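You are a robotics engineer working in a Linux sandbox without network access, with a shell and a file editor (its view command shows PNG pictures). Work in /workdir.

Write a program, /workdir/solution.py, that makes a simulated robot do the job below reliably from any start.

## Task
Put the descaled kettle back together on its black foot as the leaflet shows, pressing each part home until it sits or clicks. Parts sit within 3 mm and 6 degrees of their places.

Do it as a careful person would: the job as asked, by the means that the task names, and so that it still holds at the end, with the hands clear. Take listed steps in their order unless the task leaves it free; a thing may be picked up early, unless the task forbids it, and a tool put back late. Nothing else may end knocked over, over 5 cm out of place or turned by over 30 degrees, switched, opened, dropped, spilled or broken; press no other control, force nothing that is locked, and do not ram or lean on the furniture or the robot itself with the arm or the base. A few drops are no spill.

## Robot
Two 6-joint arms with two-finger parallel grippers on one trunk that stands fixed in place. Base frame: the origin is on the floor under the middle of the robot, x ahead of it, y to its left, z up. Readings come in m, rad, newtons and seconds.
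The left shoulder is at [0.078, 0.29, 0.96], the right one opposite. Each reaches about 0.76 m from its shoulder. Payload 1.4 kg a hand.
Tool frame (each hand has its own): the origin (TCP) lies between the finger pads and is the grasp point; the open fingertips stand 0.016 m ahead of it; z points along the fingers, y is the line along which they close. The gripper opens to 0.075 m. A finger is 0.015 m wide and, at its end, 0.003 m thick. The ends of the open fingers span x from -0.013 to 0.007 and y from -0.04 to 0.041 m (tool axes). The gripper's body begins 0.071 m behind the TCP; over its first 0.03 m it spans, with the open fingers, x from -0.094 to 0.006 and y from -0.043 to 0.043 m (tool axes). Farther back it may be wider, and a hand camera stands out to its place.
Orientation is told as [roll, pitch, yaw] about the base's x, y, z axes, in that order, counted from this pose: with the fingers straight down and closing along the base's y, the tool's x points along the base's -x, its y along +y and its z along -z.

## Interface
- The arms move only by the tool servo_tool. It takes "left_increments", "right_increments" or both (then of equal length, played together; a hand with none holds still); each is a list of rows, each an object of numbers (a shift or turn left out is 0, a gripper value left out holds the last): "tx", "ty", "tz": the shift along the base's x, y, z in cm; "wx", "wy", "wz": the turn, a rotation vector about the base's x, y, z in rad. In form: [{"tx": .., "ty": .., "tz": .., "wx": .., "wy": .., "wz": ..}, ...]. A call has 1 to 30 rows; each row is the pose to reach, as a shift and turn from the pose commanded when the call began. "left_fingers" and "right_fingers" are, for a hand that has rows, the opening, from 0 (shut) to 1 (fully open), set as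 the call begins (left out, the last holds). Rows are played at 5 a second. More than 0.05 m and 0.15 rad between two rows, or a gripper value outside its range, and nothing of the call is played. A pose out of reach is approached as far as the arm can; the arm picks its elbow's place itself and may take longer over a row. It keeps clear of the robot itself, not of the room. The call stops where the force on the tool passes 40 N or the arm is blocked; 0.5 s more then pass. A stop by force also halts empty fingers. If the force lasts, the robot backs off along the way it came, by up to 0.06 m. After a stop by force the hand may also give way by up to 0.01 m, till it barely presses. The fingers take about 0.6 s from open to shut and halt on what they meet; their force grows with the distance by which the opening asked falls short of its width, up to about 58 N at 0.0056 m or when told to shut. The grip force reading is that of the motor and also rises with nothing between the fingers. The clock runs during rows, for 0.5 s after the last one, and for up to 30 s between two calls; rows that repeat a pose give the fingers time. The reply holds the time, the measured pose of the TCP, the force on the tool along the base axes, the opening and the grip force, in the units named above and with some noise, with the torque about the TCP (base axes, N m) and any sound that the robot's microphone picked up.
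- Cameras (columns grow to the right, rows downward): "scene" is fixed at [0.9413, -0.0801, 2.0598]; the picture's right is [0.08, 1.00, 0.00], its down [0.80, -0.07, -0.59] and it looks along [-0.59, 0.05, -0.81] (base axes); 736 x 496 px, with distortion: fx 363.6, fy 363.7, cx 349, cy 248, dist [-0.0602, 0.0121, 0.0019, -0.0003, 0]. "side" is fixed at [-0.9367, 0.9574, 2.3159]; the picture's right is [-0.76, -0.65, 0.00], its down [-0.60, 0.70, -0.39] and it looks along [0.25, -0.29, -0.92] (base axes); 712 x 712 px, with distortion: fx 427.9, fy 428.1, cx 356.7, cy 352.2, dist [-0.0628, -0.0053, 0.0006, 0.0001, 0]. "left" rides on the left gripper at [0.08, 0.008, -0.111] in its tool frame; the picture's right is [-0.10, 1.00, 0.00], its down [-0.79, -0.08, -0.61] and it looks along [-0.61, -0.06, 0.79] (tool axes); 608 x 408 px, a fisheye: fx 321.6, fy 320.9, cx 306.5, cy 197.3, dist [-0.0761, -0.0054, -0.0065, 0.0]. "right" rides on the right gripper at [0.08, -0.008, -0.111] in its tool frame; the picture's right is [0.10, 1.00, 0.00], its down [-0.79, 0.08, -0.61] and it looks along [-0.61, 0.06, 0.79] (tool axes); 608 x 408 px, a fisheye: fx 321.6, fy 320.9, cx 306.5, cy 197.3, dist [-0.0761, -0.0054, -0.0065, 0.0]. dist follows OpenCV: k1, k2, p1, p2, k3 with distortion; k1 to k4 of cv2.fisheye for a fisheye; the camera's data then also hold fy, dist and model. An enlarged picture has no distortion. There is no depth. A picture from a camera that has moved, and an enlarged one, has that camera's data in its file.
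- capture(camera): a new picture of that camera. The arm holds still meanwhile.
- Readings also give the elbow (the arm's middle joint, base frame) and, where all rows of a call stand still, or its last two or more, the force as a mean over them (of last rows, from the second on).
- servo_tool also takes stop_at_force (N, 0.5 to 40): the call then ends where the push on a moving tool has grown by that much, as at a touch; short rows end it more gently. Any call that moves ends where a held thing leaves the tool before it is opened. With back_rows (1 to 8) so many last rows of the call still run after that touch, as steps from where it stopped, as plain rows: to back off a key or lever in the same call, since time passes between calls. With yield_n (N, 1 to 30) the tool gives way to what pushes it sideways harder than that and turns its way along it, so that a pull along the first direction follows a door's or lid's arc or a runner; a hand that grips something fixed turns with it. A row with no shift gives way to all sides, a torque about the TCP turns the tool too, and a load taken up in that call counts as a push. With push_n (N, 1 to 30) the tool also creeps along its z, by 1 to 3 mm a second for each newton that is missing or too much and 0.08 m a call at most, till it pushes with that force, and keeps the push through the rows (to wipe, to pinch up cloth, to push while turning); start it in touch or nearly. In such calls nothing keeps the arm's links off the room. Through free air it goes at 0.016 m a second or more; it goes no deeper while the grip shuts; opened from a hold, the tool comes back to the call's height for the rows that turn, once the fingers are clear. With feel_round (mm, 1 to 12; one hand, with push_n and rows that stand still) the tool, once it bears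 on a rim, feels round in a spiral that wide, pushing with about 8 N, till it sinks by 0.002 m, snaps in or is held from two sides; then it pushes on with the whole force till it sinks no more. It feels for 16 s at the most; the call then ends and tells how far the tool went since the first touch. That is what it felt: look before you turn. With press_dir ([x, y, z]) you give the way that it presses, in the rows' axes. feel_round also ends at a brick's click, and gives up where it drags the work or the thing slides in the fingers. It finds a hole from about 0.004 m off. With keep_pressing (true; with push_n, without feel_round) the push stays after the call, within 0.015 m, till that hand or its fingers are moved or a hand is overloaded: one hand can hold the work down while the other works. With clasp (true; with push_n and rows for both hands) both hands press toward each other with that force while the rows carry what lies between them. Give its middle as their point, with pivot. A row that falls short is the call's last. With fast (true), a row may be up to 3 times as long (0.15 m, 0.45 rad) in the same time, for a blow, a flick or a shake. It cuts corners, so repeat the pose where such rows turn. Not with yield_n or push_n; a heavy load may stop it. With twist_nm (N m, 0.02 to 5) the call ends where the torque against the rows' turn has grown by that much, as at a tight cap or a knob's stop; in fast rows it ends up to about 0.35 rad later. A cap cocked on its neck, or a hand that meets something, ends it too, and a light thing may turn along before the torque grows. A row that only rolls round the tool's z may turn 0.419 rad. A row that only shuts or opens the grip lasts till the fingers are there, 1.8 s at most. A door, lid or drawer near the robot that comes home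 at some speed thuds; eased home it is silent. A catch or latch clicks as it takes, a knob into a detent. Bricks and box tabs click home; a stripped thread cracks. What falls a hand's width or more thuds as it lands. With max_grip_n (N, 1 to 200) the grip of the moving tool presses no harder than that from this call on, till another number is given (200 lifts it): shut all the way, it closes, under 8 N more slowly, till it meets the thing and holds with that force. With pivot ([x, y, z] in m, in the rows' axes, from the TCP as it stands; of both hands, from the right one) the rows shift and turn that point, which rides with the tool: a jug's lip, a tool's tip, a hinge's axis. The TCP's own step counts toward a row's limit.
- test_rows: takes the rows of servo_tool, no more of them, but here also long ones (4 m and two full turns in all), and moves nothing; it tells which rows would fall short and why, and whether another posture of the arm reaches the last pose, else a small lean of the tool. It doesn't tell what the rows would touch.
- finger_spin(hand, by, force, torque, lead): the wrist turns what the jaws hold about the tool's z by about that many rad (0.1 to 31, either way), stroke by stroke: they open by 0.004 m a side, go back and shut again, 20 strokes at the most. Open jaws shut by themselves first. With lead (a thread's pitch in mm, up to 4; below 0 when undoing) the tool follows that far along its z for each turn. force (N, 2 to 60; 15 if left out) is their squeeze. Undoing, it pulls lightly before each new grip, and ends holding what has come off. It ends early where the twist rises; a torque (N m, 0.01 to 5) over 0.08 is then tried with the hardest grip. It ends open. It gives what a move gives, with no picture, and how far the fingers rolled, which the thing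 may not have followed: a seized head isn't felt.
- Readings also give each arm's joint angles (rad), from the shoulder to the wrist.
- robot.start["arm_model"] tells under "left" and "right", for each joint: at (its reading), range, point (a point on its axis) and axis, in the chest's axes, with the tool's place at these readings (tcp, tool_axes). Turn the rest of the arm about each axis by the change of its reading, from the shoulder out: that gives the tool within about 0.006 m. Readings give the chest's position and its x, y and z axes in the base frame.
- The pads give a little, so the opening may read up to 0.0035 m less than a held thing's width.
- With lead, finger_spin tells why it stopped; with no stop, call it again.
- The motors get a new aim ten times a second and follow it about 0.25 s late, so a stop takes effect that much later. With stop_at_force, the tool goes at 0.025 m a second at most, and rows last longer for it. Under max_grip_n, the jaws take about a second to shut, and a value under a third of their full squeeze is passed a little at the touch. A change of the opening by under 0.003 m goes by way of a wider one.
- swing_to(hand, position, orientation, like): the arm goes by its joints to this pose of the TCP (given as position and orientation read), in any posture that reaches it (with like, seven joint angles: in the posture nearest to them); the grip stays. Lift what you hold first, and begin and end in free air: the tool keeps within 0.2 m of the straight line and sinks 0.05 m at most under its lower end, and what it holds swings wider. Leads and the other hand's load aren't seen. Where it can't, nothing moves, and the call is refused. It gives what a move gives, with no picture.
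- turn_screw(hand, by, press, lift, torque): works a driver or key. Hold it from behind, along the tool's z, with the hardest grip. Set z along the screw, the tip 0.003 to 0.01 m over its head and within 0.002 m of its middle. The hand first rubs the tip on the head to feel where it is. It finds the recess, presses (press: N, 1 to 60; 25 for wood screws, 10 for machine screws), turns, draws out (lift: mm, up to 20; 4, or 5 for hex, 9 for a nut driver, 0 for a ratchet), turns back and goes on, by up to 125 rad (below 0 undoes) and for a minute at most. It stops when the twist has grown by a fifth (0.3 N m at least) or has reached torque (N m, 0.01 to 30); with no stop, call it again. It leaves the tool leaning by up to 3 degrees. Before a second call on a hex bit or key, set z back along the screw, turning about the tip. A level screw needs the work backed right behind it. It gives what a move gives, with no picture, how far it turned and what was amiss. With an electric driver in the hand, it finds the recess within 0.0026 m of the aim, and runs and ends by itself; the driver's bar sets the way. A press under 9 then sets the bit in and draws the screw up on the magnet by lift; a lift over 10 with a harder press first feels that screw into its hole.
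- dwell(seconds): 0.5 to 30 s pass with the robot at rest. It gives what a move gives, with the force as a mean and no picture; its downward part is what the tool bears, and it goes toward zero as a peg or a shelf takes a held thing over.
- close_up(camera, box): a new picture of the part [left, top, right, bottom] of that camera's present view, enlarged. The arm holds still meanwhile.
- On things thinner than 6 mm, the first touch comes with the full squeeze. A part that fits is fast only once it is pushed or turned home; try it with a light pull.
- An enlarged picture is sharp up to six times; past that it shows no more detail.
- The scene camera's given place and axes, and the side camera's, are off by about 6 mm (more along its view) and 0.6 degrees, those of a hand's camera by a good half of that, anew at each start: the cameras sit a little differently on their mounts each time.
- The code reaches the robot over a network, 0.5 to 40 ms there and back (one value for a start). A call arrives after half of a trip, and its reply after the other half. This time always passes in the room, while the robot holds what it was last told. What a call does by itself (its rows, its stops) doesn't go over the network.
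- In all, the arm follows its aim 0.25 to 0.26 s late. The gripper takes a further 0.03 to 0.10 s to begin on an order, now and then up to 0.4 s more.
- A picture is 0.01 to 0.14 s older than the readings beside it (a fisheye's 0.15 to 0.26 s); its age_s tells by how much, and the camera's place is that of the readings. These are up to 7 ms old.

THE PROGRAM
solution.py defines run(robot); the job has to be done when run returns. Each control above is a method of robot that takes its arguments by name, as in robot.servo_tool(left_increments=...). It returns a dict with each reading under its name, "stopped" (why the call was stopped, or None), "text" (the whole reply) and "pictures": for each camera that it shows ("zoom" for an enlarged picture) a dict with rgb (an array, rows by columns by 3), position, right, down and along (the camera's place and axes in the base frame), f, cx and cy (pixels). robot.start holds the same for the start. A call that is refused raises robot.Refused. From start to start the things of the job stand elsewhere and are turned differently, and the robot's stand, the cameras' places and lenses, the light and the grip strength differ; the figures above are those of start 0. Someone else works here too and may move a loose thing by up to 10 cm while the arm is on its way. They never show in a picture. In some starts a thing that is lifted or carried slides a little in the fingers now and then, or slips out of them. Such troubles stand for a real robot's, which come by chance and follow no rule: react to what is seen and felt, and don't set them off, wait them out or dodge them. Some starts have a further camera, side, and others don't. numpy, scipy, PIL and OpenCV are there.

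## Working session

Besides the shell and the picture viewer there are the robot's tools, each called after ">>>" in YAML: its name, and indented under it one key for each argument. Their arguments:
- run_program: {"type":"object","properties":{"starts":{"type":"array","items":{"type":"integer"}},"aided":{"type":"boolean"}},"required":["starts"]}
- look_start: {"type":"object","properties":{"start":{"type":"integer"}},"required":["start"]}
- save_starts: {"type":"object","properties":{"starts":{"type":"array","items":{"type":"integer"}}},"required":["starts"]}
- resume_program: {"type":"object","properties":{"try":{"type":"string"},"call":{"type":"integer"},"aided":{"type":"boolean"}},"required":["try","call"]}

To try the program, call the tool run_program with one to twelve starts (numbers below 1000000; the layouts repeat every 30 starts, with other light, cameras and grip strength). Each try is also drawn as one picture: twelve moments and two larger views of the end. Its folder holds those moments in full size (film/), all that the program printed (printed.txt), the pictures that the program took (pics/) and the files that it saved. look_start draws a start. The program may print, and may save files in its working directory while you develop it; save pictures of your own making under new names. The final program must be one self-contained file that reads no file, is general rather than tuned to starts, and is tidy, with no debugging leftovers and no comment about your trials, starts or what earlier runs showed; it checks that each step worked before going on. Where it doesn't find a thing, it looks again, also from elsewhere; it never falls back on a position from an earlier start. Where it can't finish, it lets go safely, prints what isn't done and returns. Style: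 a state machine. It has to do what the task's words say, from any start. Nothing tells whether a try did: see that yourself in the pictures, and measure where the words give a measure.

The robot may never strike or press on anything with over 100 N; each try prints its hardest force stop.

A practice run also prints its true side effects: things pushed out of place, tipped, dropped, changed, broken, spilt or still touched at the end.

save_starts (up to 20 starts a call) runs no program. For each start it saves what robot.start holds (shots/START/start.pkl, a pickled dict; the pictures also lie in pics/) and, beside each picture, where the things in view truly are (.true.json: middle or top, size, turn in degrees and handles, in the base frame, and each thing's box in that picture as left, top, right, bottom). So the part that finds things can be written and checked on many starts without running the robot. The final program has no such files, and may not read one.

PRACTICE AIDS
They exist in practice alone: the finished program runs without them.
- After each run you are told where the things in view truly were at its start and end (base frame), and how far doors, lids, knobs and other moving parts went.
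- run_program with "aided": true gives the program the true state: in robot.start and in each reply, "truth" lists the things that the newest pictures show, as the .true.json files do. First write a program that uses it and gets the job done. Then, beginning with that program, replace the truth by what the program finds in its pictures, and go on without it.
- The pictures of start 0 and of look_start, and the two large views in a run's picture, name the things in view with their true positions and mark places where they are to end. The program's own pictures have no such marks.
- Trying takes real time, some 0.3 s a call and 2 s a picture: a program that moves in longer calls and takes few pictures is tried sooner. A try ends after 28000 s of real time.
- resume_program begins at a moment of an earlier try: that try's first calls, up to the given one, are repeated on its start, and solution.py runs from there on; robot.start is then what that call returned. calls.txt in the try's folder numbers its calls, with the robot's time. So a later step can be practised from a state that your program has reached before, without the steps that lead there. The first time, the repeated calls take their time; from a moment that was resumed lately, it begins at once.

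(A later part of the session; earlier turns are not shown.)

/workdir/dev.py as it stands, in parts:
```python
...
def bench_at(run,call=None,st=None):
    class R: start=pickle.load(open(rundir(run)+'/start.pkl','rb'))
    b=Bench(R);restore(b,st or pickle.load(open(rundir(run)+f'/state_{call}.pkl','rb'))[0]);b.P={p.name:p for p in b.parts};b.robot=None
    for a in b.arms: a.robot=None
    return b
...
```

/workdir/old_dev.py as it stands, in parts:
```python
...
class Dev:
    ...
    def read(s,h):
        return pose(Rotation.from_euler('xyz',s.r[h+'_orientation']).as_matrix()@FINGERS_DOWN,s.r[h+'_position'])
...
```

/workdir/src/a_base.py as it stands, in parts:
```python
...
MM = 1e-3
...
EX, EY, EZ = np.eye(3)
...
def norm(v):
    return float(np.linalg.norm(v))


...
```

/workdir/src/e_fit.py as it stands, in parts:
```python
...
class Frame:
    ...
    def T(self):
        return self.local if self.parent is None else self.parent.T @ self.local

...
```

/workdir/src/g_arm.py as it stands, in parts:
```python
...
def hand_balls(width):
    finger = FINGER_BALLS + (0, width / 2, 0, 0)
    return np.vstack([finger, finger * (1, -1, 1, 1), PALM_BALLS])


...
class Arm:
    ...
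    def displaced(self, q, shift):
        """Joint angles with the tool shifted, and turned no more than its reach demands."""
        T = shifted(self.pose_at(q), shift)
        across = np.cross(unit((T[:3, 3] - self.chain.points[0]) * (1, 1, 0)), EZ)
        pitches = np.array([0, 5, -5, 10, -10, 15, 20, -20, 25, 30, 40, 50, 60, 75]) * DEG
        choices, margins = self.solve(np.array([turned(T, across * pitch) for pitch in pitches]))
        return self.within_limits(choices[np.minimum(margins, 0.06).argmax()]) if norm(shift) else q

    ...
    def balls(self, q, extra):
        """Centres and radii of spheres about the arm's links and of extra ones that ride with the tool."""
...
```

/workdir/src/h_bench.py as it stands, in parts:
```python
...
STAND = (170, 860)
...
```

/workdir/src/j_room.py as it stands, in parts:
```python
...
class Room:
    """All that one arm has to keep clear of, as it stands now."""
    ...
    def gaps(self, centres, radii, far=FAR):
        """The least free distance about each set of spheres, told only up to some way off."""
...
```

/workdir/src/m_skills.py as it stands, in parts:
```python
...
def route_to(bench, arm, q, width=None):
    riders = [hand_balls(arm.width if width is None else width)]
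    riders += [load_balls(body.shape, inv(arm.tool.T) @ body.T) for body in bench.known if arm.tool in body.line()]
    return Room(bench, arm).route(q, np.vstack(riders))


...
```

```bash
cd /workdir; cat src/j_room.py; cat lg.sh; tail -60 runs/023_start0/log.txt | grep -v "RECOVER\|Setback\|!!" | cut -c1-200
```

```text
# ------------------------------------------------------ clearance and routes

ROUGH_HAND = np.vstack([PALM_BALLS[:16:5] + (0, 0, 0, 0.02), PALM_BALLS[3:13:3] + (0, 0, 0, 0.02), PALM_BALLS[16:],
                        np.array([(x, y, z, r) for y in (-42, 0, 42) for x, z, r in ((-3, 0, 22), (-18, -35, 32), (-62, -52, 32))]) * MM])


def load_balls(shape, local):
    """Spheres on the skin of a part that rides with the tool."""
    points = carry(local, shape.skin[shape.skin_rank < 160 / len(shape.skin)])
    return np.column_stack([points, np.full(len(points), 0.06 * shape.radius)])


class Room:
    """All that one arm has to keep clear of, as it stands now."""

    WALL = -0.32
    LEAFLET_SLOPE = 0.35
    FAR = 0.016

    def __init__(self, bench, arm, bodies=None, partner=None):
        """By default it holds the parts that are in no hand, and the other arm where it is."""
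        self.bench, self.arm = bench, arm
        self.bodies = bench.lying if bodies is None else bodies
        holders = bench.rack.shape.skin[bench.rack.shape.skin[:, 2] > (BOARD[2] + 1) * MM]
        points = np.vstack([carry(bench.rack.T, holders)] + [carry(body.T, body.shape.skin) for body in self.bodies])
        self.fine = cKDTree(points)
        self.coarse = cKDTree(points[np.unique(np.round(points / 0.007), axis=0, return_index=True)[1]])
        other = bench.other(arm)
        centres, radii = other.balls(np.array([other.q] if partner is None else partner), ROUGH_HAND)
        stands = [each.chain.points[0] * (1, 1, 0) + EZ * z for each in bench.arms for z in (0.88, 0.94)]
        trunk = [(-0.03, 0, z) for z in np.arange(0.9, 1.4, 0.07)]
        self.centres = np.vstack([centres.reshape(-1, 3), trunk, stands])
        self.radii = np.r_[np.tile(radii, len(centres)) + bench.elbow_room, [0.07] * len(trunk), [0.06] * len(stands)]
        self.movers = len(self.radii) - len(stands) - len(trunk)

    def gaps(self, centres, radii, far=FAR):
        """The least free distance about each set of spheres, told only up to some way off."""
        gaps = centres[..., 2] - self.bench.ground(centres, 0.7 * radii + MM)
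        small = radii < 0.008
        for tree, group in ((self.fine, small), (self.coarse, ~small)):
            if group.any():
                near = tree.query(centres[..., group, :], distance_upper_bound=radii[group].max() + far)[0]
                gaps[..., group] = np.minimum(gaps[..., group], near)
        x, y, z = np.moveaxis(carry(inv(self.bench.rack.T), centres), -1, 0)
        leaflet = np.maximum(Bench.LEAFLET_CORNER[0] + self.LEAFLET_SLOPE * z - x, y - Bench.LEAFLET_CORNER[1])
        return np.minimum((np.minimum(gaps, np.minimum(y - self.WALL, leaflet)) - radii).min(-1), far)

    def clearance(self, q, riders, far=FAR):
        """The same for the whole arm in some postures, with spheres that ride with its tool."""
        centres, radii = self.arm.balls(q, riders)
        large = np.flatnonzero((radii > 0.012) | (np.arange(len(radii)) % 6 == 0))
        apart = np.linalg.norm(centres[..., large, None, :] - self.centres, axis=-1) - self.radii - radii[large, None]
        apart[..., large >= len(riders), self.movers:] = far
        slab = np.linalg.norm(np.maximum(centres[..., ::2] - np.multiply(STAND, MM), 0), axis=-1) - radii - 0.01
        return np.min([self.gaps(centres, radii, far), apart.min((-1, -2)), slab.min(-1)], axis=0)

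    def _ways(self, end, first, last):
        """Lists of postures from the arm's own to another, by ever higher and wider detours."""
        arm = self.arm
        levels = [0] + [level for level in np.arange(0.80, 1.12, 0.025) if level > min(first[2], last[2])]
        detours = [(max(level - first[2], 0) + max(level - last[2], 0) + (0 if aside is None else 0.02 + abs(aside)), level, aside)
                   for level in levels for aside in (None, 0, -0.06, 0.06, -0.12, 0.12)]
        for _, level, aside in sorted(detours, key=lambda detour: detour[0]):
            rise, sink = (arm.displaced(q, EZ * max(level - place[2], 0)) for q, place in ((arm.q, first), (end, last)))
            corners = [rise] if level > first[2] else []
            if aside is not None:
                middle = (rise + sink) / 2
                corners.append(arm.displaced(middle, np.array([aside, 0, max(level - arm.pose_at(middle)[2, 3], 0)])))
            yield corners + ([sink] if level > last[2] else []) + [end]

    def route(self, end, riders):
        """Postures that lead the arm to another one: as low as is safe, and with no load over the open jug."""
        arm = self.arm
        first, last = (arm.pose_at(q)[:3, 3] for q in (arm.q, end))
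        at_ends = np.clip(self.clearance(np.array([arm.q, end]), riders), (-0.02, -MM), 6 * MM) - 1.5 * MM
        open_tops = [body.T[:2, 3] for body in self.bodies if arm.held and body.kind.name == "jug"
                     and min(norm(body.T[:2, 3] - place[:2]) for place in (first, last)) > 0.06]
        best = (np.inf, None)
        for number, corners in enumerate(self._ways(end, first, last)):
            if best[0] <= 0.15 * MM * number:
                break
            path = np.vstack([np.linspace(a, b, 2 + int(arm.distance(a, b) / 0.012)) for a, b in zip([arm.q, *corners], corners)])
            places = arm.pose_at(path)[:, :2, 3]
            away = np.linalg.norm(places[:, None] - (first[:2], last[:2]), axis=2)
            free = self.clearance(path, riders)
            if (free >= np.minimum((at_ends + 0.03 * away).min(1), 5 * MM)).all():
                lack = (np.minimum((at_ends + 0.15 * away).min(1), 0.013) - free).clip(0).max()
                over = sum((np.linalg.norm(places - top, axis=1) < np.minimum(0.06 + 0.2 * away.min(1), 0.08)).any() for top in open_tops)
                best = min(best, (lack + (0.15 * number + 6 * over) * MM, corners), key=lambda route: route[0])
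        return best[1]
# lg.sh RUN from to : log lines between two call numbers
python3 - "$@" <<'P'
import sys,re,glob
f=glob.glob('/workdir/runs/%s*/log.txt'%sys.argv[1]);f=[x for x in f if x.endswith(sys.argv[1]+'/log.txt')] or f
a,b=int(sys.argv[2]),int(sys.argv[3]);n=0
for l in open(f[0]):
    m=re.search(r'(?:look|call|!!) (\d+)',l)
    if m: n=int(m[1])
    if a<=n<=b and not l.startswith(('Setback','  table')): print(re.sub(r' slop.* F',' F',l.rstrip()).replace('-0.0','0').replace('0.0 ','0 ').replace(' 0.',' .').replace('-0.','-.').replace('[0.','[.')[:170])
P
  look 644 g0/3 0.66 0.75 0.29 held d [-0.1 0.1 -0.0] [-0.0 -0.1 0.0] MISS [2.1 0.6 12.7] [0.1 -0.5 -0.2] slop [1.0 -3.3 0.9] [-0.2 -0.0 0.0] F -3.0
  look 653 g0/3 0.66 0.74 0.30 held d [0.1 0.1 -0.1] [0.0 0.0 -0.1] MISS [-1.6 -0.5 13.9] [-0.1 0.1 0.1] slop [1.6 -3.6 0.8] [-0.1 0.0 0.0] F -1.2
  bear 0: Fz 1.8 short [0.7 0.0 5.5]
  look 656 g0/3 0.66 0.74 0.30 held d [-0.1 -0.1 0.1] [0.1 -0.0 0.1] MISS [-0.5 -0.4 9.8] [-0.1 -0.5 0.1] slop [2.3 -3.9 0.3] [-0.1 0.0 0.1] F 1.8
  look 659 g0/3 0.67 0.74 0.30 held d [-0.0 0.2 0.1] [-0.1 -0.0 -0.1] MISS [-0.5 -0.7 12.5] [-0.6 -0.3 0.1] slop [1.2 -3.7 1.0] [-0.1 0.0 0.0] F -3.0
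  look 664 g0/3 0.65 0.75 0.29 held d [0.2 0.0 -0.0] [0.0 0.1 -0.0] MISS [-0.6 -0.8 13.9] [-0.0 -0.3 -0.3] slop [1.5 -4.0 0.4] [-0.1 0.1 0.1] F -1.0
  bear 0: Fz 1.7 short [-0.4 0.1 0.4]
  look 667 g0/3 0.65 0.75 0.27 held d [-0.2 -0.0 -0.0] [0.1 -0.1 0.0] MISS [-0.9 -0.8 4.6] [-0.1 -0.1 0.5] slop [2.2 -4.5 0.1] [-0.1 0.1 0.1] F 1.7
   [668] heard: snap
  bear 3: Fz 4.9 short [-0.8 0.1 -1.7]
  bear 0: Fz -0.6 short [-0.4 -0.4 1.1]
== PRESS handle  call 671  t 1215 cpu 151
  look 673 g0/4 0.70 0.73 0.30 free d [0.4 1.0 -0.9] [0.2 -0.1 -0.2] MISS [-0.8 0.8 0.2] [0.2 0.1 -0.2] slop [0.8 -3.3 0.6] [-0.1 0.1 0.1] F -2.7
== CHOOSE switch block  call 673  t 1215 cpu 152
  table swit 78/71 cap 82/82 lens 23/23 lid 74/73 knob 99/99
switch block r2.9[19/7 20/4] pinch [ 0.   0.  16.5] pad [ 0.  0. 11.] from [ 0.48 -0.25  0.75] to [0.43 0.06 0.9 ] rise 17 call 675
Not done: switch block, rocker cap, pilot lens, lid, knob.
```

```bash
cd /workdir && cat src/g_arm.py
```

```text
# -------------------------------------------------------------------- arms

def finger_balls():
    """Spheres (x, y, z, radius) that fill one finger; the ones farther back are padded."""
    balls, z = [], 14.5
    while z > -66:
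        back, inner, outer = (np.interp(-z, -FINGER[:, 0], FINGER[:, k]) for k in (1, 2, 3))
        radius = (outer - inner) / 2
        back = min(back, -7) if z > -48 else -90
        for x in np.linspace(back + radius, FINGER_FRONT - radius, round((FINGER_FRONT - back) / radius / 1.8)):
            balls.append((x, outer - radius, z, radius + max(0, -z - 10) * 0.06))
        z -= 1.5 * radius
    return np.array(balls) * MM


FINGER_BALLS = finger_balls()
PALM_BALLS = np.array([(x, y, -77, 19) for x in (-77, -55, -33, -11) for y in (-32, -11, 11, 32)]
                      + [(-44, 0, z, 38) for z in (-105, -135, -165, -200)]
                      + [(80, 0, -114, 25), (55, 0, -105, 14), (35, 0, -100, 14), (10, 0, -95, 16)]) * MM


def hand_balls(width):
    finger = FINGER_BALLS + (0, width / 2, 0, 0)
    return np.vstack([finger, finger * (1, -1, 1, 1), PALM_BALLS])


def eased(length, pace):
    """Shares of a way for each row, at no more than a pace: a soft start and a softer end."""
    count = math.ceil(1.75 * length / pace) + 3
    left = 1 - np.arange(1, count + 1) / count
    return 1 - left ** 3 * (4 - 3 * left)


class Lag:
    """How far each joint stays behind its aim: a steady part, and friction against its last move."""

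    FRICTION = np.array([4, 14, 6, 3, 5, 6]) * 1e-3

    def __init__(self):
        self.values = np.column_stack([np.zeros(6), self.FRICTION])
        self.covariance = np.zeros((6, 2, 2))
        self.forget(4)

    def forget(self, amount):
        self.covariance += amount * np.array([np.diag([0.003, 0.07 * friction]) ** 2 for friction in self.FRICTION])

    def expect(self, way):
        return self.values[:, 0] + way * self.values[:, 1]

    def learn(self, way, lag, noise):
        for joint in np.flatnonzero(way):
            row, P = np.array([1, way[joint]]), self.covariance[joint]
            surprise = lag[joint] - row @ self.values[joint]
            P[0, 0] += max(0, abs(surprise) - 3.5 * noise[joint]) ** 2
            gain = P @ row / (row @ P @ row + noise[joint] ** 2)
            self.values[joint] += gain * surprise
            P -= np.outer(gain, row @ P)


class Arm:
    """One arm: where it truly is, and how to move it despite friction and play.

    Joint angles are the true ones unless they are called read.
    """

    # How far off the arm's base (shift, turn) and its joints' zeros may be.
    DOUBTS = np.r_[np.array([8, 5, 5]) * MM, np.array([0.2, 0.9, 0.1, 0.4, 0.5, 0.6, 2.2, 1.6, 2.2]) * DEG]
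    FLEX = np.array([0, 0.045, 0.07, 0.16, 0, 0]) * DEG
    PLAY = 0.16 * DEG
    SLOP = doubt(2, 0.35)
    STIFFNESS = np.array([65, 65, 65, 22, 9, 9.0])
    # Sets of joints with which a small correction can be made, and how unsteady each joint is (m).
    TEAMS = np.array(list(itertools.product((False, True), repeat=6)))[1:]
    UNSTEADY = np.array([0.4, 0.7, 0.6, 0.35, 0.3, 0.15]) * MM

    def __init__(self, robot, name):
        self.robot, self.name, self.heard = robot, name, Counter()
        self.side = 1 if name == "left" else -1
        start = robot.start
        self.chain = Chain(start["arm_model"][name], np.array(start["chest position"]))
        self.errors = np.zeros(len(self.DOUBTS))
        self.aim = self._read_pose(start)
        self.lens, self.white = Lens(start["pictures"][name]), np.full(3, 140)
        self.flange = Frame(np.eye(4))
        self.tool = Frame(np.eye(4), self.flange, self.SLOP)
        self.camera = Frame(inv(self.aim) @ given_pose(start["pictures"][name]), self.tool, doubt(3.5, 0.25))
        self.fingers = [Frame(np.eye(4), self.tool, shape=finger_shape(side)) for side in (1, -1)]
        self.hand = self.fingers + [Frame(np.eye(4), self.tool, shape=palm_shape())]
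        self.read_joints = self.chain.solve(self.aim)[0]
        self.trail, self.lag = np.zeros(6), Lag()
        self.held, self.adrift = None, False
        self.note(start)

    def _call(self, control, **arguments):
        reply = getattr(self.robot, control)(**arguments)
        for sounds in re.findall("heard: (.*)", reply["text"]):
            self.heard.update(re.findall("[a-z]+", sounds))
        return reply

    def _read_pose(self, reply):
        turn = Rotation.from_euler("xyz", reply[self.name + "_orientation"]).as_matrix()
        return pose(turn @ FINGERS_DOWN, reply[self.name + "_position"])

    def base(self, errors):
        return shifted(turned(np.eye(4), errors[3:6], self.chain.points[0]), errors[:3])

    def give(self, q, trail):
        """How far flex and play take each joint beyond its reading."""
        torques = self.chain.sag_torques(q)
        load = np.tanh(torques / 0.1)
        return self.FLEX * torques + self.PLAY * (load + (1 - np.abs(load)) * trail)

    def pose_with(self, joints, errors):
        """The tool's pose for joint angles that lack only the errors of their zeros."""
        return self.base(errors) @ self.chain.forward(joints + errors[6:])[0]

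    def pose_at(self, q):
        return self.pose_with(q - self.errors[6:], self.errors)

    def solve(self, T):
        q, margin = self.chain.solve(inv(self.base(self.errors)) @ T, self.errors[6:])
        return q + self.errors[6:], margin

    def within_limits(self, q):
        return np.clip(q, *(self.chain.limits + self.errors[6:, None] + (0.03, -0.03)).T)

    def displaced(self, q, shift):
        """Joint angles with the tool shifted, and turned no more than its reach demands."""
        T = shifted(self.pose_at(q), shift)
        across = np.cross(unit((T[:3, 3] - self.chain.points[0]) * (1, 1, 0)), EZ)
        pitches = np.array([0, 5, -5, 10, -10, 15, 20, -20, 25, 30, 40, 50, 60, 75]) * DEG
        choices, margins = self.solve(np.array([turned(T, across * pitch) for pitch in pitches]))
        return self.within_limits(choices[np.minimum(margins, 0.06).argmax()]) if norm(shift) else q

    def distance(self, start, end):
        """How long a move by the joints is at its fastest stretch, with turns counted as lengths."""
        poses = self.pose_at(np.linspace(start, end, 9))
        turns = rotvec(poses[1:, :3, :3] @ np.swapaxes(poses[:-1, :3, :3], 1, 2))
        return 8 * np.linalg.norm([np.diff(poses[:, :3, 3], axis=0), 0.33 * turns], axis=2).max()

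    def note(self, reply):
        """Take in the readings of a reply; the tool's pose is read more finely than the joints are."""
        joints = self.chain.solve(self._read_pose(reply))[0]
        step = joints - self.read_joints
        self.trail = np.clip(self.trail - step / self.PLAY, -1, 1)
        self.reply, self.read_joints = reply, joints
        self.q = joints + self.errors[6:] + self.give(joints, self.trail)
        self.flange.local = self.pose_at(self.q)
        kept = math.exp(-norm(step) / 2)
        self.tool.local = blend(np.eye(4), self.tool.local, kept)
        self.tool.covariance = 0.92 * kept ** 2 * (self.tool.covariance - self.SLOP) + self.SLOP
        self.width = reply[self.name + "_gripper_width"]
        self.force = np.array(reply[self.name + "_contact_force"])
        for finger, side in zip(self.fingers, (1, -1)):
            finger.local = upright(y=side * self.width / 2)

    def balls(self, q, extra):
        """Centres and radii of spheres about the arm's links and of extra ones that ride with the tool."""
        T, points, _ = self.chain.forward(q)
        base = self.base(self.errors)
        shares = np.array([(0, 2, 1, 0, 0, 0), (0, 1, 2, 0, 0, 0), (0, 0, 3, 0, 0, 0), (0, 0, 2.25, 0.75, 0, 0),
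                           (0, 0, 1.5, 1.5, 0, 0), (0, 0, 0.75, 2.25, 0, 0), (0, 0, 0, 3, 0, 0), (0, 0, 0, 0, 0, 3)]) / 3
        centres = np.concatenate([carry_each(base @ T, extra[:, :3]), carry(base, shares @ points)], -2)
        return centres, np.r_[extra[:, 3], 0.06, 0.06, 0.06, 0.07, 0.065, 0.06, 0.05, 0.075]

    def _play(self, aims, width=None, **options):
        """Send commanded poses as rows."""
        if width is not None:
            options[self.name + "_fingers"] = float(np.clip(width / WIDEST, 0, 1))
        for first in range(0, len(aims), 30):
            steps = [gap(self.aim, aim) for aim in aims[first:first + 30]]
            rows = [dict(zip(("tx", "ty", "tz", "wx", "wy", "wz"), np.r_[shift * 100, turn].round(5).tolist())) for shift, turn in steps]
            reply = self._call("servo_tool", **{self.name + "_increments": rows}, **options)
            self.note(reply)
            self.aim = aims[first + len(rows) - 1]
            if reply["stopped"] or "out of reach" in reply["text"]:
                self.aim, self.adrift = self._read_pose(reply), True
            if reply["stopped"]:
                raise Setback(f"the {self.name} arm was stopped: {reply['stopped']}")
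            if "meet the other arm" in reply["text"]:
                raise Crowded(f"the {self.name} arm is hindered by the other")

    def lead(self, q, force, point):
        """How far beyond their places the joints must aim to bring a force to bear at a point of the tool."""
        T, points, axes = self.chain.forward(q)
        return np.cross(axes, carry(T, point) - points) @ force / self.STIFFNESS

    def follow(self, path, width=None, leads=None):
        """Go through joint angles, aiming ahead by their lag. Further leads mean that the hand is in touch."""
        aims, way, trail, first = [], np.zeros(6), self.trail, self.read_joints
        for before, q, lead in zip([self.q, *path], path, np.broadcast_to(0.0 if leads is None else leads, np.shape(path))):
            way = np.clip(way + (q - before) / 8e-4, -1, 1)
            trail = np.where(np.abs(way) > 0.6, -np.sign(way), trail)
            read = q - self.errors[6:] - self.give(q - self.errors[6:], trail) + self.lag.expect(way)
            if self.held:
                lead = lead + self.lead(q, EZ * self.held.kind.weight, carry(self.held.local, self.held.kind.centre))
            aims.append(self.chain.forward(read + lead)[0])
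        shift, turn = gap(self.aim, aims[0])
        count = math.ceil(max(norm(shift) / 0.045, norm(turn) / 0.14))
        self._play([blend(self.aim, aims[0], k / count) for k in range(1, count)] + aims + aims[-1:], width)
        moved = self.read_joints - first
        self.lag.forget(0.02 + min(norm(moved), 1))
        if leads is None and not self.adrift:
            noise = np.hypot(0.002, 0.9 * MM * np.linalg.norm(np.linalg.pinv(self.chain.jacobian(self.q, np.zeros(3)))[:, :3], axis=1))
            self.lag.learn(np.where(np.abs(way) > 0.9, way, np.sign(moved) * (np.abs(moved) > 2 * noise)), read - self.read_joints, noise)
        else:
            self.tool.covariance = self.SLOP

    def line_to(self, T, pace):
        """Joint angles that take the tool along a straight line."""
        start, end = self.flange.T, T @ inv(self.tool.local)
        shift, turn = gap(start, end)
        path, margins = self.solve(np.array([blend(start, end, share) for share in eased(max(norm(shift), 0.2 * norm(turn)), pace)]))
        if margins[-1] < -0.15:
            raise Setback(f"the {self.name} arm cannot reach that far")
        return self.within_limits(path)

    def glide(self, T, pace=0.01, width=None):
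        self.follow(self.line_to(T, pace), width)

    def bear(self, T, force, point, pace=3 * MM):
        """Go to a pose in touch with something, pushing with a force at a point of the tool as the way ends."""
        path = self.line_to(T, pace)
        self.follow(path, leads=np.outer(np.linspace(0, 1, len(path)), self.lead(path[-1], force, point)))

    def touch_down(self, T):
        """Sink toward a pose in short steps, until the hand stays behind."""
        height = self.tool.T[2, 3] - T[2, 3]
        for rest in np.linspace(height, 0, 2 + int(height / 0.006))[1:]:
            self.follow(self.line_to(shifted(T, EZ * rest), 0.01)[-1:], leads=0.0)
            if self.tool.T[2, 3] - T[2, 3] > rest + 4 * MM:
                break

    def withdraw(self, shift):
        """Move out of touch."""
        self.follow(self.line_to(shifted(self.tool.T, shift), 6 * MM), leads=0.0)

    def settle(self, T, slack, point=(0, 0, 0)):
        """Correct, with as few joints as will do, until a point of the tool is within a slack of where a
        pose would have it: sideways and in height (mm), and in tilt and heading (degrees)."""
        slack = np.take(slack, [0, 0, 1, 2, 2, 3]) * np.repeat([MM, DEG], 3)
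        for attempt in range(8):
            miss = np.r_[carry(T, point) - carry(self.tool.T, point), gap(self.tool.T, T)[1]] / slack
            if max(norm(miss[:2]), *np.abs(miss[2:])) < 1 + 0.06 * attempt:
                break
            if norm((miss * slack)[:3]) > 5 * MM or norm((miss * slack)[3:]) > 3 * DEG:
                self.glide(T, 6 * MM)
                continue
            J = self.chain.jacobian(self.q, point) / slack[:, None]
            steps = [np.linalg.lstsq(np.vstack([J * team, 60 * np.eye(6)]), np.r_[miss, np.zeros(6)])[0] for team in self.TEAMS]
            costs = [norm(miss - J @ step) ** 2 + norm(self.UNSTEADY[team] / 1.5 / slack[0]) ** 2 for step, team in zip(steps, self.TEAMS)]
            self.follow(self.q + np.outer(eased(MM, 1), steps[np.argmin(costs)]))

    def sweep(self, corners, width=None):
        """Move by the joints through some postures, easing in and out of each."""
        pace = 0.036 if self.held else 0.044
        self.follow(np.vstack([start + np.outer(eased(self.distance(start, end), pace), end - start)
                               for start, end in zip([self.q, *corners], corners)]), width)
        if self.adrift:
            self.anchor()

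    def anchor(self):
        """Make sure of the commanded pose, from which rows count, after a row has fallen short."""
        reading = {key: self.reply[f"{self.name}_{key}"] for key in ("position", "orientation")}
        aim = self._read_pose(self.reply)
        try:
            self.note(self._call("swing_to", hand=self.name, like=self.reply[self.name + "_joint angles"], **reading))
        except self.robot.Refused:
            return
        self.aim, self.adrift = aim, False

    def set_fingers(self, width, **options):
        self._play([self.aim] * 2, width, **options)

    def picture(self, points=None):
        """A new picture from the hand: the whole view, or enlarged about some points."""
        if points is None:
            return Picture(self._call("capture", camera=self.name)["pictures"][self.name], self.camera, self.white)
        pixels = np.clip(self.lens.pixels(carry(inv(self.camera.T), points)), 0, self.lens.size - 1)
        half = np.clip(np.ptp(pixels, axis=0).max() / 2, 50, self.lens.size[1] / 2 - 2)
        middle = np.clip((pixels.min(0) + pixels.max(0)) / 2, half, self.lens.size - 1 - half)
        box = [int(value) for value in (*(middle - half), *(middle + half))]
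        return Picture(self._call("close_up", camera=self.name, box=box)["pictures"]["zoom"], self.camera, self.white)

    def posture(self, x, y, z, yaw=0, pitch=0, lean=0):
        """Joint angles for a tool pose told for the left arm, mirrored for the right (angles in degrees)."""
        place = np.array([x, self.side * y, z])
        out = unit((place - self.chain.points[0]) * (1, 1, 0))
        turn = rot(np.cross(out, EZ) * pitch * DEG) @ rot(out * self.side * lean * DEG) @ rot(EZ * self.side * yaw * DEG)
        return self.within_limits(self.solve(pose(turn @ FINGERS_DOWN, place))[0])

    @property
    def parked(self):
        return self.posture(0.2, 0.36, 1.08, 23, 40)
```

```bash
cd /workdir && cat > /tmp/a.py <<'E'
exec(open('/workdir/dev.py').read())
def why(room,q,riders,far=.05):
    arm=room.arm
    centres, radii = arm.balls(q, riders)
    large = np.flatnonzero((radii > 0.012) | (np.arange(len(radii)) % 6 == 0))
    apart = np.linalg.norm(centres[..., large, None, :] - room.centres, axis=-1) - room.radii - radii[large, None]
    apart[..., large >= len(riders), room.movers:] = far
    i,j=np.unravel_index(apart.argmin(),apart.shape)
    slab = np.linalg.norm(np.maximum(centres[..., ::2] - np.multiply(STAND, MM), 0), axis=-1) - radii - 0.01
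    return 'gap %.1f apart %.1f (own %d/%d other %d/%d) slab %.1f'%(room.gaps(centres,radii,far)/MM,apart.min()/MM,large[i],len(riders),j,room.movers,slab.min()/MM)
for s,c in ((0,677),(2,757),(3,756),(5,800),(6,952),(9,642),(8,632)):
    b=bench_at('023_start%d'%s,c)
    print(s,[(a.name,a.tool.T[:3,3],a.tool.T[:3,2],round(a.width*1000)) for a in b.arms])
    for a in b.arms:
        r=Room(b,a);R=hand_balls(a.width)
        print('  ',a.name,why(r,a.q,R),'|',why(r,a.displaced(a.q,EZ*.04),R), route_to(b,a,a.parked) is not None)
E
python3 /tmp/a.py
```

```text
0 [('left', array([0.2 , 0.36, 1.08]), array([ 0.59,  0.25, -0.77]), 75), ('right', array([0.4 , 0.08, 0.85]), array([ 0.74, -0.3 , -0.6 ]), 26)]
   left gap 50.0 apart 50.0 (own 148/148 other 33/33) slab 93.6 | gap 50.0 apart 50.0 (own 148/148 other 33/33) slab 99.3 True
   right gap 7.3 apart 50.0 (own 148/148 other 33/33) slab 28.9 | gap 5.6 apart 50.0 (own 148/148 other 33/33) slab 45.1 False
2 [('left', array([0.2 , 0.36, 1.08]), array([ 0.59,  0.26, -0.76]), 75), ('right', array([0.4 , 0.09, 0.84]), array([ 0.75, -0.29, -0.6 ]), 26)]
   left gap 50.0 apart 50.0 (own 148/148 other 33/33) slab 91.4 | gap 50.0 apart 50.0 (own 148/148 other 33/33) slab 97.2 True
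   right gap 4.0 apart 50.0 (own 148/148 other 33/33) slab 28.0 | gap 3.1 apart 50.0 (own 148/148 other 33/33) slab 42.2 False
3 [('left', array([0.2 , 0.36, 1.08]), array([ 0.59,  0.25, -0.77]), 75), ('right', array([0.4 , 0.09, 0.84]), array([ 0.82, -0.35, -0.46]), 26)]
   left gap 50.0 apart 50.0 (own 148/148 other 33/33) slab 89.3 | gap 50.0 apart 50.0 (own 148/148 other 33/33) slab 95.6 True
   right gap 8.7 apart 50.0 (own 148/148 other 33/33) slab 9.0 | gap 8.4 apart 50.0 (own 148/148 other 33/33) slab 26.5 False
5 [('left', array([0.2 , 0.36, 1.08]), array([ 0.6 ,  0.26, -0.76]), 75), ('right', array([0.41, 0.05, 0.84]), array([ 0.7 , -0.38, -0.61]), 26)]
   left gap 50.0 apart 50.0 (own 148/148 other 33/33) slab 90.3 | gap 50.0 apart 50.0 (own 148/148 other 33/33) slab 96.6 True
   right gap 5.2 apart 50.0 (own 148/148 other 33/33) slab 45.7 | gap 1.7 apart 50.0 (own 148/148 other 33/33) slab 59.4 False
6 [('left', array([0.2 , 0.36, 1.08]), array([ 0.59,  0.26, -0.76]), 75), ('right', array([0.39, 0.08, 0.84]), array([ 0.74, -0.34, -0.57]), 26)]
   left gap 50.0 apart 50.0 (own 148/148 other 33/33) slab 91.6 | gap 50.0 apart 50.0 (own 148/148 other 33/33) slab 97.5 True
   right gap 5.2 apart 50.0 (own 148/148 other 33/33) slab 13.4 | gap 4.5 apart 50.0 (own 148/148 other 33/33) slab 28.3 False
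9 [('left', array([0.2 , 0.36, 1.08]), array([ 0.59,  0.25, -0.77]), 74), ('right', array([0.39, 0.09, 0.84]), array([ 0.73, -0.29, -0.62]), 26)]
   left gap 50.0 apart 50.0 (own 148/148 other 33/33) slab 91.0 | gap 50.0 apart 50.0 (own 148/148 other 33/33) slab 97.0 True
   right gap 7.3 apart 50.0 (own 148/148 other 33/33) slab 15.8 | gap 7.0 apart 50.0 (own 148/148 other 33/33) slab 33.1 False
8 [('left', array([0.2 , 0.36, 1.08]), array([ 0.6 ,  0.25, -0.76]), 32), ('right', array([ 0.2 , -0.36,  1.08]), array([ 0.6 , -0.25, -0.76]), 75)]
   left gap 50.0 apart 50.0 (own 148/148 other 33/33) slab 86.7 | gap 50.0 apart 50.0 (own 148/148 other 33/33) slab 92.7 True
   right gap 50.0 apart 50.0 (own 148/148 other 33/33) slab 92.1 | gap 50.0 apart 50.0 (own 148/148 other 33/33) slab 98.1 True
```

```bash
cd /workdir && cat src/k_plan.py
```

```text
# ---------------------------------------------------------------- planning

BACK_OFF = 0.03
HAND_CORNERS = np.array([(7, 3, 16), (-6, 3, 16), (-90, 24, -50), (7, 24, -50), (96, 0, -98), (103, 0, -114)]) * MM

# A hold at one end of a move: the part's pose, the tool's, the jaws' opening there, the empty
# hand's way off, and the height that is free for the full hand.
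Stop = namedtuple("Stop", "part tool opening way_off rise")
Move = namedtuple("Move", "cost arm grasp source target")
# What all moves of a part cost, the first of them, and whether that ends at the part's place.
Plan = namedtuple("Plan", "cost move final")


def tightness(free):
    """What it costs to have only so much room."""
    return 2.5 * np.maximum(0, 1 - free / (4.5 * MM)) ** 2


class Station:
    """A pose in which a part is taken up or set down, and what each grasp costs each arm there.

    The pose comes in variants that serve alike. The costs start as lower bounds; clearance is
    checked only for the holds that get a chance.
    """

    def __init__(self, rooms, kind, poses, rise, gaps, extra=0.0):
        self.rooms, self.kind, self.poses, self.gaps = rooms, kind, poses, gaps
        self.rise, self.stops = np.broadcast_to(rise, len(poses)), {}
        ups = np.tensordot(poses[:, 2], kind.tools, (1, 1))[..., None]
        half = kind.widths[:, None] / 2 + HAND_CORNERS[:, 1]
        heights = ups[:, :, 3] + ups[:, :, 0] * HAND_CORNERS[:, 0] - np.abs(ups[:, :, 1]) * half + ups[:, :, 2] * HAND_CORNERS[:, 2]
        free = heights.min(-1) - rooms[0].bench.ground(carry(poses[0], kind.centre), -0.02)
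        rows, columns = np.nonzero((free > 0.7 * MM) & (ups[:, :, 2, 0] < 0.2))
        tools = poses[rows] @ kind.tools[columns]
        ends = np.array([tools, shifted(tools, -BACK_OFF * tools[:, :3, 2]), shifted(tools, np.outer(self.rise[rows], EZ))])
        self.cramp = tightness(free.clip(0)).astype(np.float16)
        common = 0.8 * np.arccos(np.clip(-tools[:, 2, 2], -1, 1)) ** 2 + self.cramp[rows, columns]
        self.costs = np.full((len(rooms), *free.shape), np.inf, np.float16)
        for costs, room in zip(self.costs, rooms):
            margin = room.arm.solve(ends)[1].min(0).clip(0)
            costs[rows, columns] = np.where(margin > 0.07, common + 1.5 * np.exp(-margin / 0.15) + 0.1 * np.exp(-margin), np.inf)
        self.costs += np.reshape(extra, (-1, 1))

    def least(self):
        """The cost of each arm's each grasp, in one row."""
        return self.costs.astype(np.float32).min(1).ravel()

    def hold(self, choice):
        """Arm, variant and grasp for a place in that row."""
        side, column = divmod(choice, len(self.kind.grasps))
        return side, int(self.costs[side, :, column].argmin()), column

    def check(self, hold):
        """Put a hold's clearance into its cost."""
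        side, row, column = hold
        room, grasp, T = self.rooms[side], self.kind.grasps[column], self.poses[row]
        tool, best = T @ grasp.tool, (np.inf, None)

        def clearance(opening, shifts):
            return room.clearance(room.arm.solve(np.array([shifted(tool, shift) for shift in shifts]))[0], hand_balls(opening), 6 * MM).min()

        def own_clearance(opening, shifts):
            balls = hand_balls(opening)
            centres = carry(grasp.tool, balls[:, :3]) + (np.array(shifts) @ T[:3, :3])[:, None]
            return (self.kind.tree.query(centres, distance_upper_bound=0.04)[0] - balls[:, 3]).min()

        closes = own_clearance(grasp.width + 4 * MM, [tool[:3, 2] * MM]) > 0
        carried = closes and clearance(grasp.width + 2 * min(self.gaps), [np.zeros(3)])
        if carried > MM:
            carried = clearance(grasp.width, np.outer(np.linspace(0, self.rise[row], 2 + int(self.rise[row] / 0.01)), EZ))
        for number, way in enumerate((-tool[:3, 2], EZ) if carried > MM else ()):
            shifts = np.outer(np.linspace(0, BACK_OFF, 5), way)
            for rank, gap_ in enumerate(self.gaps):
                opening = min(grasp.width + 2 * gap_, WIDEST)
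                if 0.3 * (rank + number) + tightness(carried) < best[0] and own_clearance(opening, shifts) > 0.5 * gap_ - 0.5 * MM:
                    free = min(carried, clearance(opening, shifts))
                    cost = 0.3 * (rank + number) + tightness(free)
                    if free > MM and cost < best[0]:
                        best = cost, Stop(T, tool, opening, way * BACK_OFF, self.rise[row])
        self.costs[hold] += max(best[0] - self.cramp[row, column], 0)
        self.stops[hold] = best[1]


def best_move(source, target, limit=9.0):
    """The cheapest arm and grasp that serve at two stations, if one is below a limit."""
    kind = source.kind
    while True:
        totals = source.least() + target.least() + np.tile(kind.penalties, 2)
        choice = int(totals.argmin())
        if totals[choice] >= limit:
            return None
        holds = [(station, station.hold(choice)) for station in (source, target)]
        unchecked = [(station, hold) for station, hold in holds if hold not in station.stops]
        if not unchecked:
            side, _, column = source.hold(choice)
            return Move(totals[choice], source.rooms[side].arm, kind.grasps[column], *[station.stops[hold] for station, hold in holds])
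        Station.check(*unchecked[-1])


class Planner:
    """Chooses the moves that bring one part to its place, by way of the table where one grasp will not do.

    The kettle is reckoned with as it will stand when the part is due. For a part that is in a hand
    already, the first move keeps to that hand and its hold.
    """

    TAKING = np.array([7, 4.5, 2.8]) * MM
    LEAVING = np.array([4, 2.2]) * MM
    STOP_COST, EASY, HARD, HOPELESS = 1.5, 3.0, 4.5, 30.0

    def __init__(self, bench, part, keep_off=()):
        self.bench, self.part, self.keep_off = bench, part, keep_off
        holder, finals = bench.holder(part), bench.finals(bench.site)
        self.kind = part.kind.with_holds(part.spurned, holder and Grasp(inv(part.local), inv(part.local)[:3, 3], holder.width + MM, 3.0))
        others = [body for body in bench.lying if part not in body.line()]
        coming = [Frame(finals[body], shape=body.shape) for body in bench.parts[:bench.parts.index(part)] if not body.seated]
        self.now, self.then = ([Room(bench, arm, bodies, [bench.other(arm).parked]) for arm in bench.arms] for bodies in (others, others + coming))
        self.source, self.seat = self.taking(self.now), self.seating(finals[part])
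        if holder:
            hold = bench.arms.index(holder), 0, len(self.kind.grasps) - 1
            self.source.costs[:] = np.inf
            self.source.costs[hold], self.source.stops[hold] = -3.0, None

    def taking(self, rooms):
        skin = carry(self.part.T, self.kind.shape.skin)
        things = rooms[0].coarse.data
        beside = things[cKDTree(skin[:, :2]).query(things[:, :2], distance_upper_bound=0.008)[0] < 1, 2]
        rise = np.clip(beside.max(initial=0) + 0.014 - skin[:, 2].min(), 0.022, 0.05)
        return Station(rooms, self.kind, self.kind.variants(self.part.T), rise, self.TAKING)

    def seating(self, goal):
        kind = self.kind
        drops = np.repeat(kind.drops, kind.turns)
        poses = shifted(np.tile(goal @ kind.spins, (len(kind.drops), 1, 1)), np.outer(drops, EZ))
        return Station(self.then, kind, poses, kind.approach - drops, self.LEAVING, np.minimum(150 * drops, 0.5 + 20 * drops))

    def table_stops(self):
        """For level places with room about them: where the part is let go, where it then lies, and what that stop costs."""
        bench, kind = self.bench, self.kind
        things = cKDTree(np.vstack([self.now[0].coarse.data, bench.kettle_at(bench.site), *self.keep_off])[:, :2])

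        def space(points, margin):
            level = bench.in_zone(points, margin + 0.02) & (bench.ground(points, margin) == bench.ground(points, -margin))
            return things.query(points[:, :2])[0] * level

        spots = np.array(list(itertools.product(np.arange(0.25, 0.6, 0.015), np.arange(-0.54, 0.5, 0.015), [0.0])))
        spots[:, 2] = bench.ground(spots)
        reach = np.max([np.linalg.norm((spots - arm.chain.points[0])[:, :2], axis=1) for arm in bench.arms], axis=0)
        spaces = space(spots, kind.girth + 6 * MM) - kind.girth
        worth = np.where(spaces > 0.012, 3 - 2 * np.exp(-spaces / 0.04) - 0.5 * (reach > 0.56) - np.abs(spots[:, 0] - 0.43), 0)
        outline, stops = kind.shape.skin[kind.shape.skin_rank < 300 / len(kind.shape.skin)], []
        for _ in range(12):
            if worth.any():
                spot = spots[worth.argmax()]
                worth[np.linalg.norm(spots - spot, axis=1) < 0.085] = 0
                for rest, shakiness in kind.steady_rests:
                    for yaw in np.arange(0, 360 / (kind.turns if abs(rest[2, 2]) > 0.99 else 1), 20) * DEG:
                        T = upright(*spot, yaw) @ rest
                        room = space(carry(T, outline), 5 * MM).min()
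                        if room > 0.012:
                            lying, *tipping = [Station(self.then, kind, kind.variants(upright(*spot, yaw) @ way), 0.022, self.TAKING)
                                               for way in [rest, *kind.tipping_into(rest)]]
                            cost = self.STOP_COST + shakiness + 2 * math.exp(-room / 0.012)
                            stops += [(lying, lying, cost)] + [(station, lying, cost + 3) for station in tipping]
        return stops

    def direct(self, source):
        move = best_move(source, self.seat)
        return Plan(move.cost if move else self.HOPELESS, move, True)

    def by_way_of_table(self, source, limit, dead_end=np.inf):
        """The cheapest chain of moves with at least one stop; a chain that ends on the table costs a dead end more."""
        ends, starts, extras = zip((self.seat, self.seat, 0.0), *self.table_stops())
        leaving, taking = (np.array([station.least() for station in stations]) for stations in (ends, starts))
        best, extras, penalties = Plan(limit, None, False), np.float32(extras), np.float32(np.tile(self.kind.penalties, 2))
        for round_ in range(120):
            onward, successors = np.r_[0, extras[1:] + dead_end].astype(np.float32), {}
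            for _ in range(3):
                totals = taking + ((leaving + onward[:, None]).min(0) + penalties)
                better = np.flatnonzero(totals.min(1) + extras < onward - 1e-3)
                choices = totals[better].argmin(1)
                successors.update(zip(better, (leaving[:, choices] + onward[:, None]).argmin(0)))
                onward[better] = totals[better, choices] + extras[better]
            totals = (leaving + (source.least() + penalties)).min(1) + np.r_[np.inf, onward[1:]]
            chain = [totals.argmin()]
            if totals.min() > best.cost - 0.2 - 0.03 * round_:
                break
            while chain[-1] in successors:
                chain.append(successors[chain[-1]])
            moves = [best_move(start, ends[i]) for start, i in zip([source] + [starts[i] for i in chain], chain)]
            for i in chain:
                leaving[i], taking[i] = ends[i].least(), starts[i].least()
            if all(moves):
                cost = sum(move.cost for move in moves) + extras[chain].sum() + (dead_end if chain[-1] else 0)
                best = min(best, Plan(cost, moves[0], False), key=lambda plan: plan.cost)
        return best

    def to_seat(self):
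        plan = self.direct(self.source)
        detour = plan.cost > self.EASY and self.by_way_of_table(self.source, plan.cost - 0.5)
        return detour if detour and detour.move else plan

    def aside(self, limit=HOPELESS):
        return self.by_way_of_table(self.source, limit, dead_end=10)

    def early(self):
        """A move to make now, if the kettle would leave the part hard to take."""
        source = self.taking(self.then)
        later = self.direct(source).cost
        if later > self.HARD:
            later = self.by_way_of_table(source, later).cost
        return self.by_way_of_table(self.source, later - 1) if later > self.HARD else Plan(later, None, False)


def in_the_way(bench, site, room=0.018):
    """The loose parts that would leave less than some room about the kettle; tall ones need more."""
    kettle = cKDTree(bench.kettle_at(site)[:, :2])
    skins = {part: carry(part.T, part.shape.skin) for part in bench.lying if part is not bench.foot}
    return [part for part, skin in skins.items()
            if kettle.query(skin[:, :2])[0].min() < room + 0.032 * (skin[:, 2].max() > TABLE_TOP + 0.06)]


def choose_site(bench):
    """Where the foot is to stand: on the bare table in reach of both arms, turned so that the right one can put in the handle."""
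    shoulder = bench.arms[1].chain.points[0]
    choices = []
    for x, y in itertools.product(np.arange(0.38, 0.46, 0.015), np.arange(-0.13, 0.08, 0.01)):
        spot = np.array([x, y, TABLE_TOP])
        away = (spot - shoulder)[:2]
        site = upright(*spot, math.atan2(away[1], away[0]) + np.interp(norm(away), (0.38, 0.5), (22, 34)) * DEG)
        if bench.in_zone(spot, 0.068) and bench.ground(carry(site, bench.foot.shape.skin), 0.012).max() < TABLE_TOP + MM:
            strain = (max(norm((spot - arm.chain.points[0])[:2]) - reach for arm, reach in zip(bench.arms, (0.38, 0.35))) / 0.06) ** 2
            choices.append((strain + 0.6 * len(in_the_way(bench, site)), site))
    if not choices:
        raise Setback("there is no room for the kettle between the boards")
    return min(choices, key=lambda choice: choice[0])[1]


def next_move(bench, due):
    """The part to move next for the sake of the one that is due, and its plan."""
    held = next((arm.held for arm in bench.arms if arm.held), None)
    if held:
        planner = Planner(bench, held)
        plan = held is due and planner.to_seat()
        return held, plan if plan and plan.move else planner.aside()
    if due is bench.foot:
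        for room, method in ((0.018, Planner.aside), (0.13, Planner.early)):
            for part in in_the_way(bench, bench.site, room):
                plan = method(Planner(bench, part))
                if plan.move:
                    return part, plan
    plan = Planner(bench, due).to_seat()
    if plan.move:
        return due, plan
    skin = carry(due.T, due.shape.skin)
    apart = {part: part.kind.tree.query(carry(inv(part.T), skin[::5]))[0].min() - part.middle[2] + TABLE_TOP
             for part in bench.lying if not part.seated and part is not due}
    for part in sorted(apart, key=apart.get):
        clearing = apart[part] < 0.03 and Planner(bench, part, [around(due, 0.07)]).aside()
        if clearing and clearing.move:
            return part, clearing
    return due, plan
```

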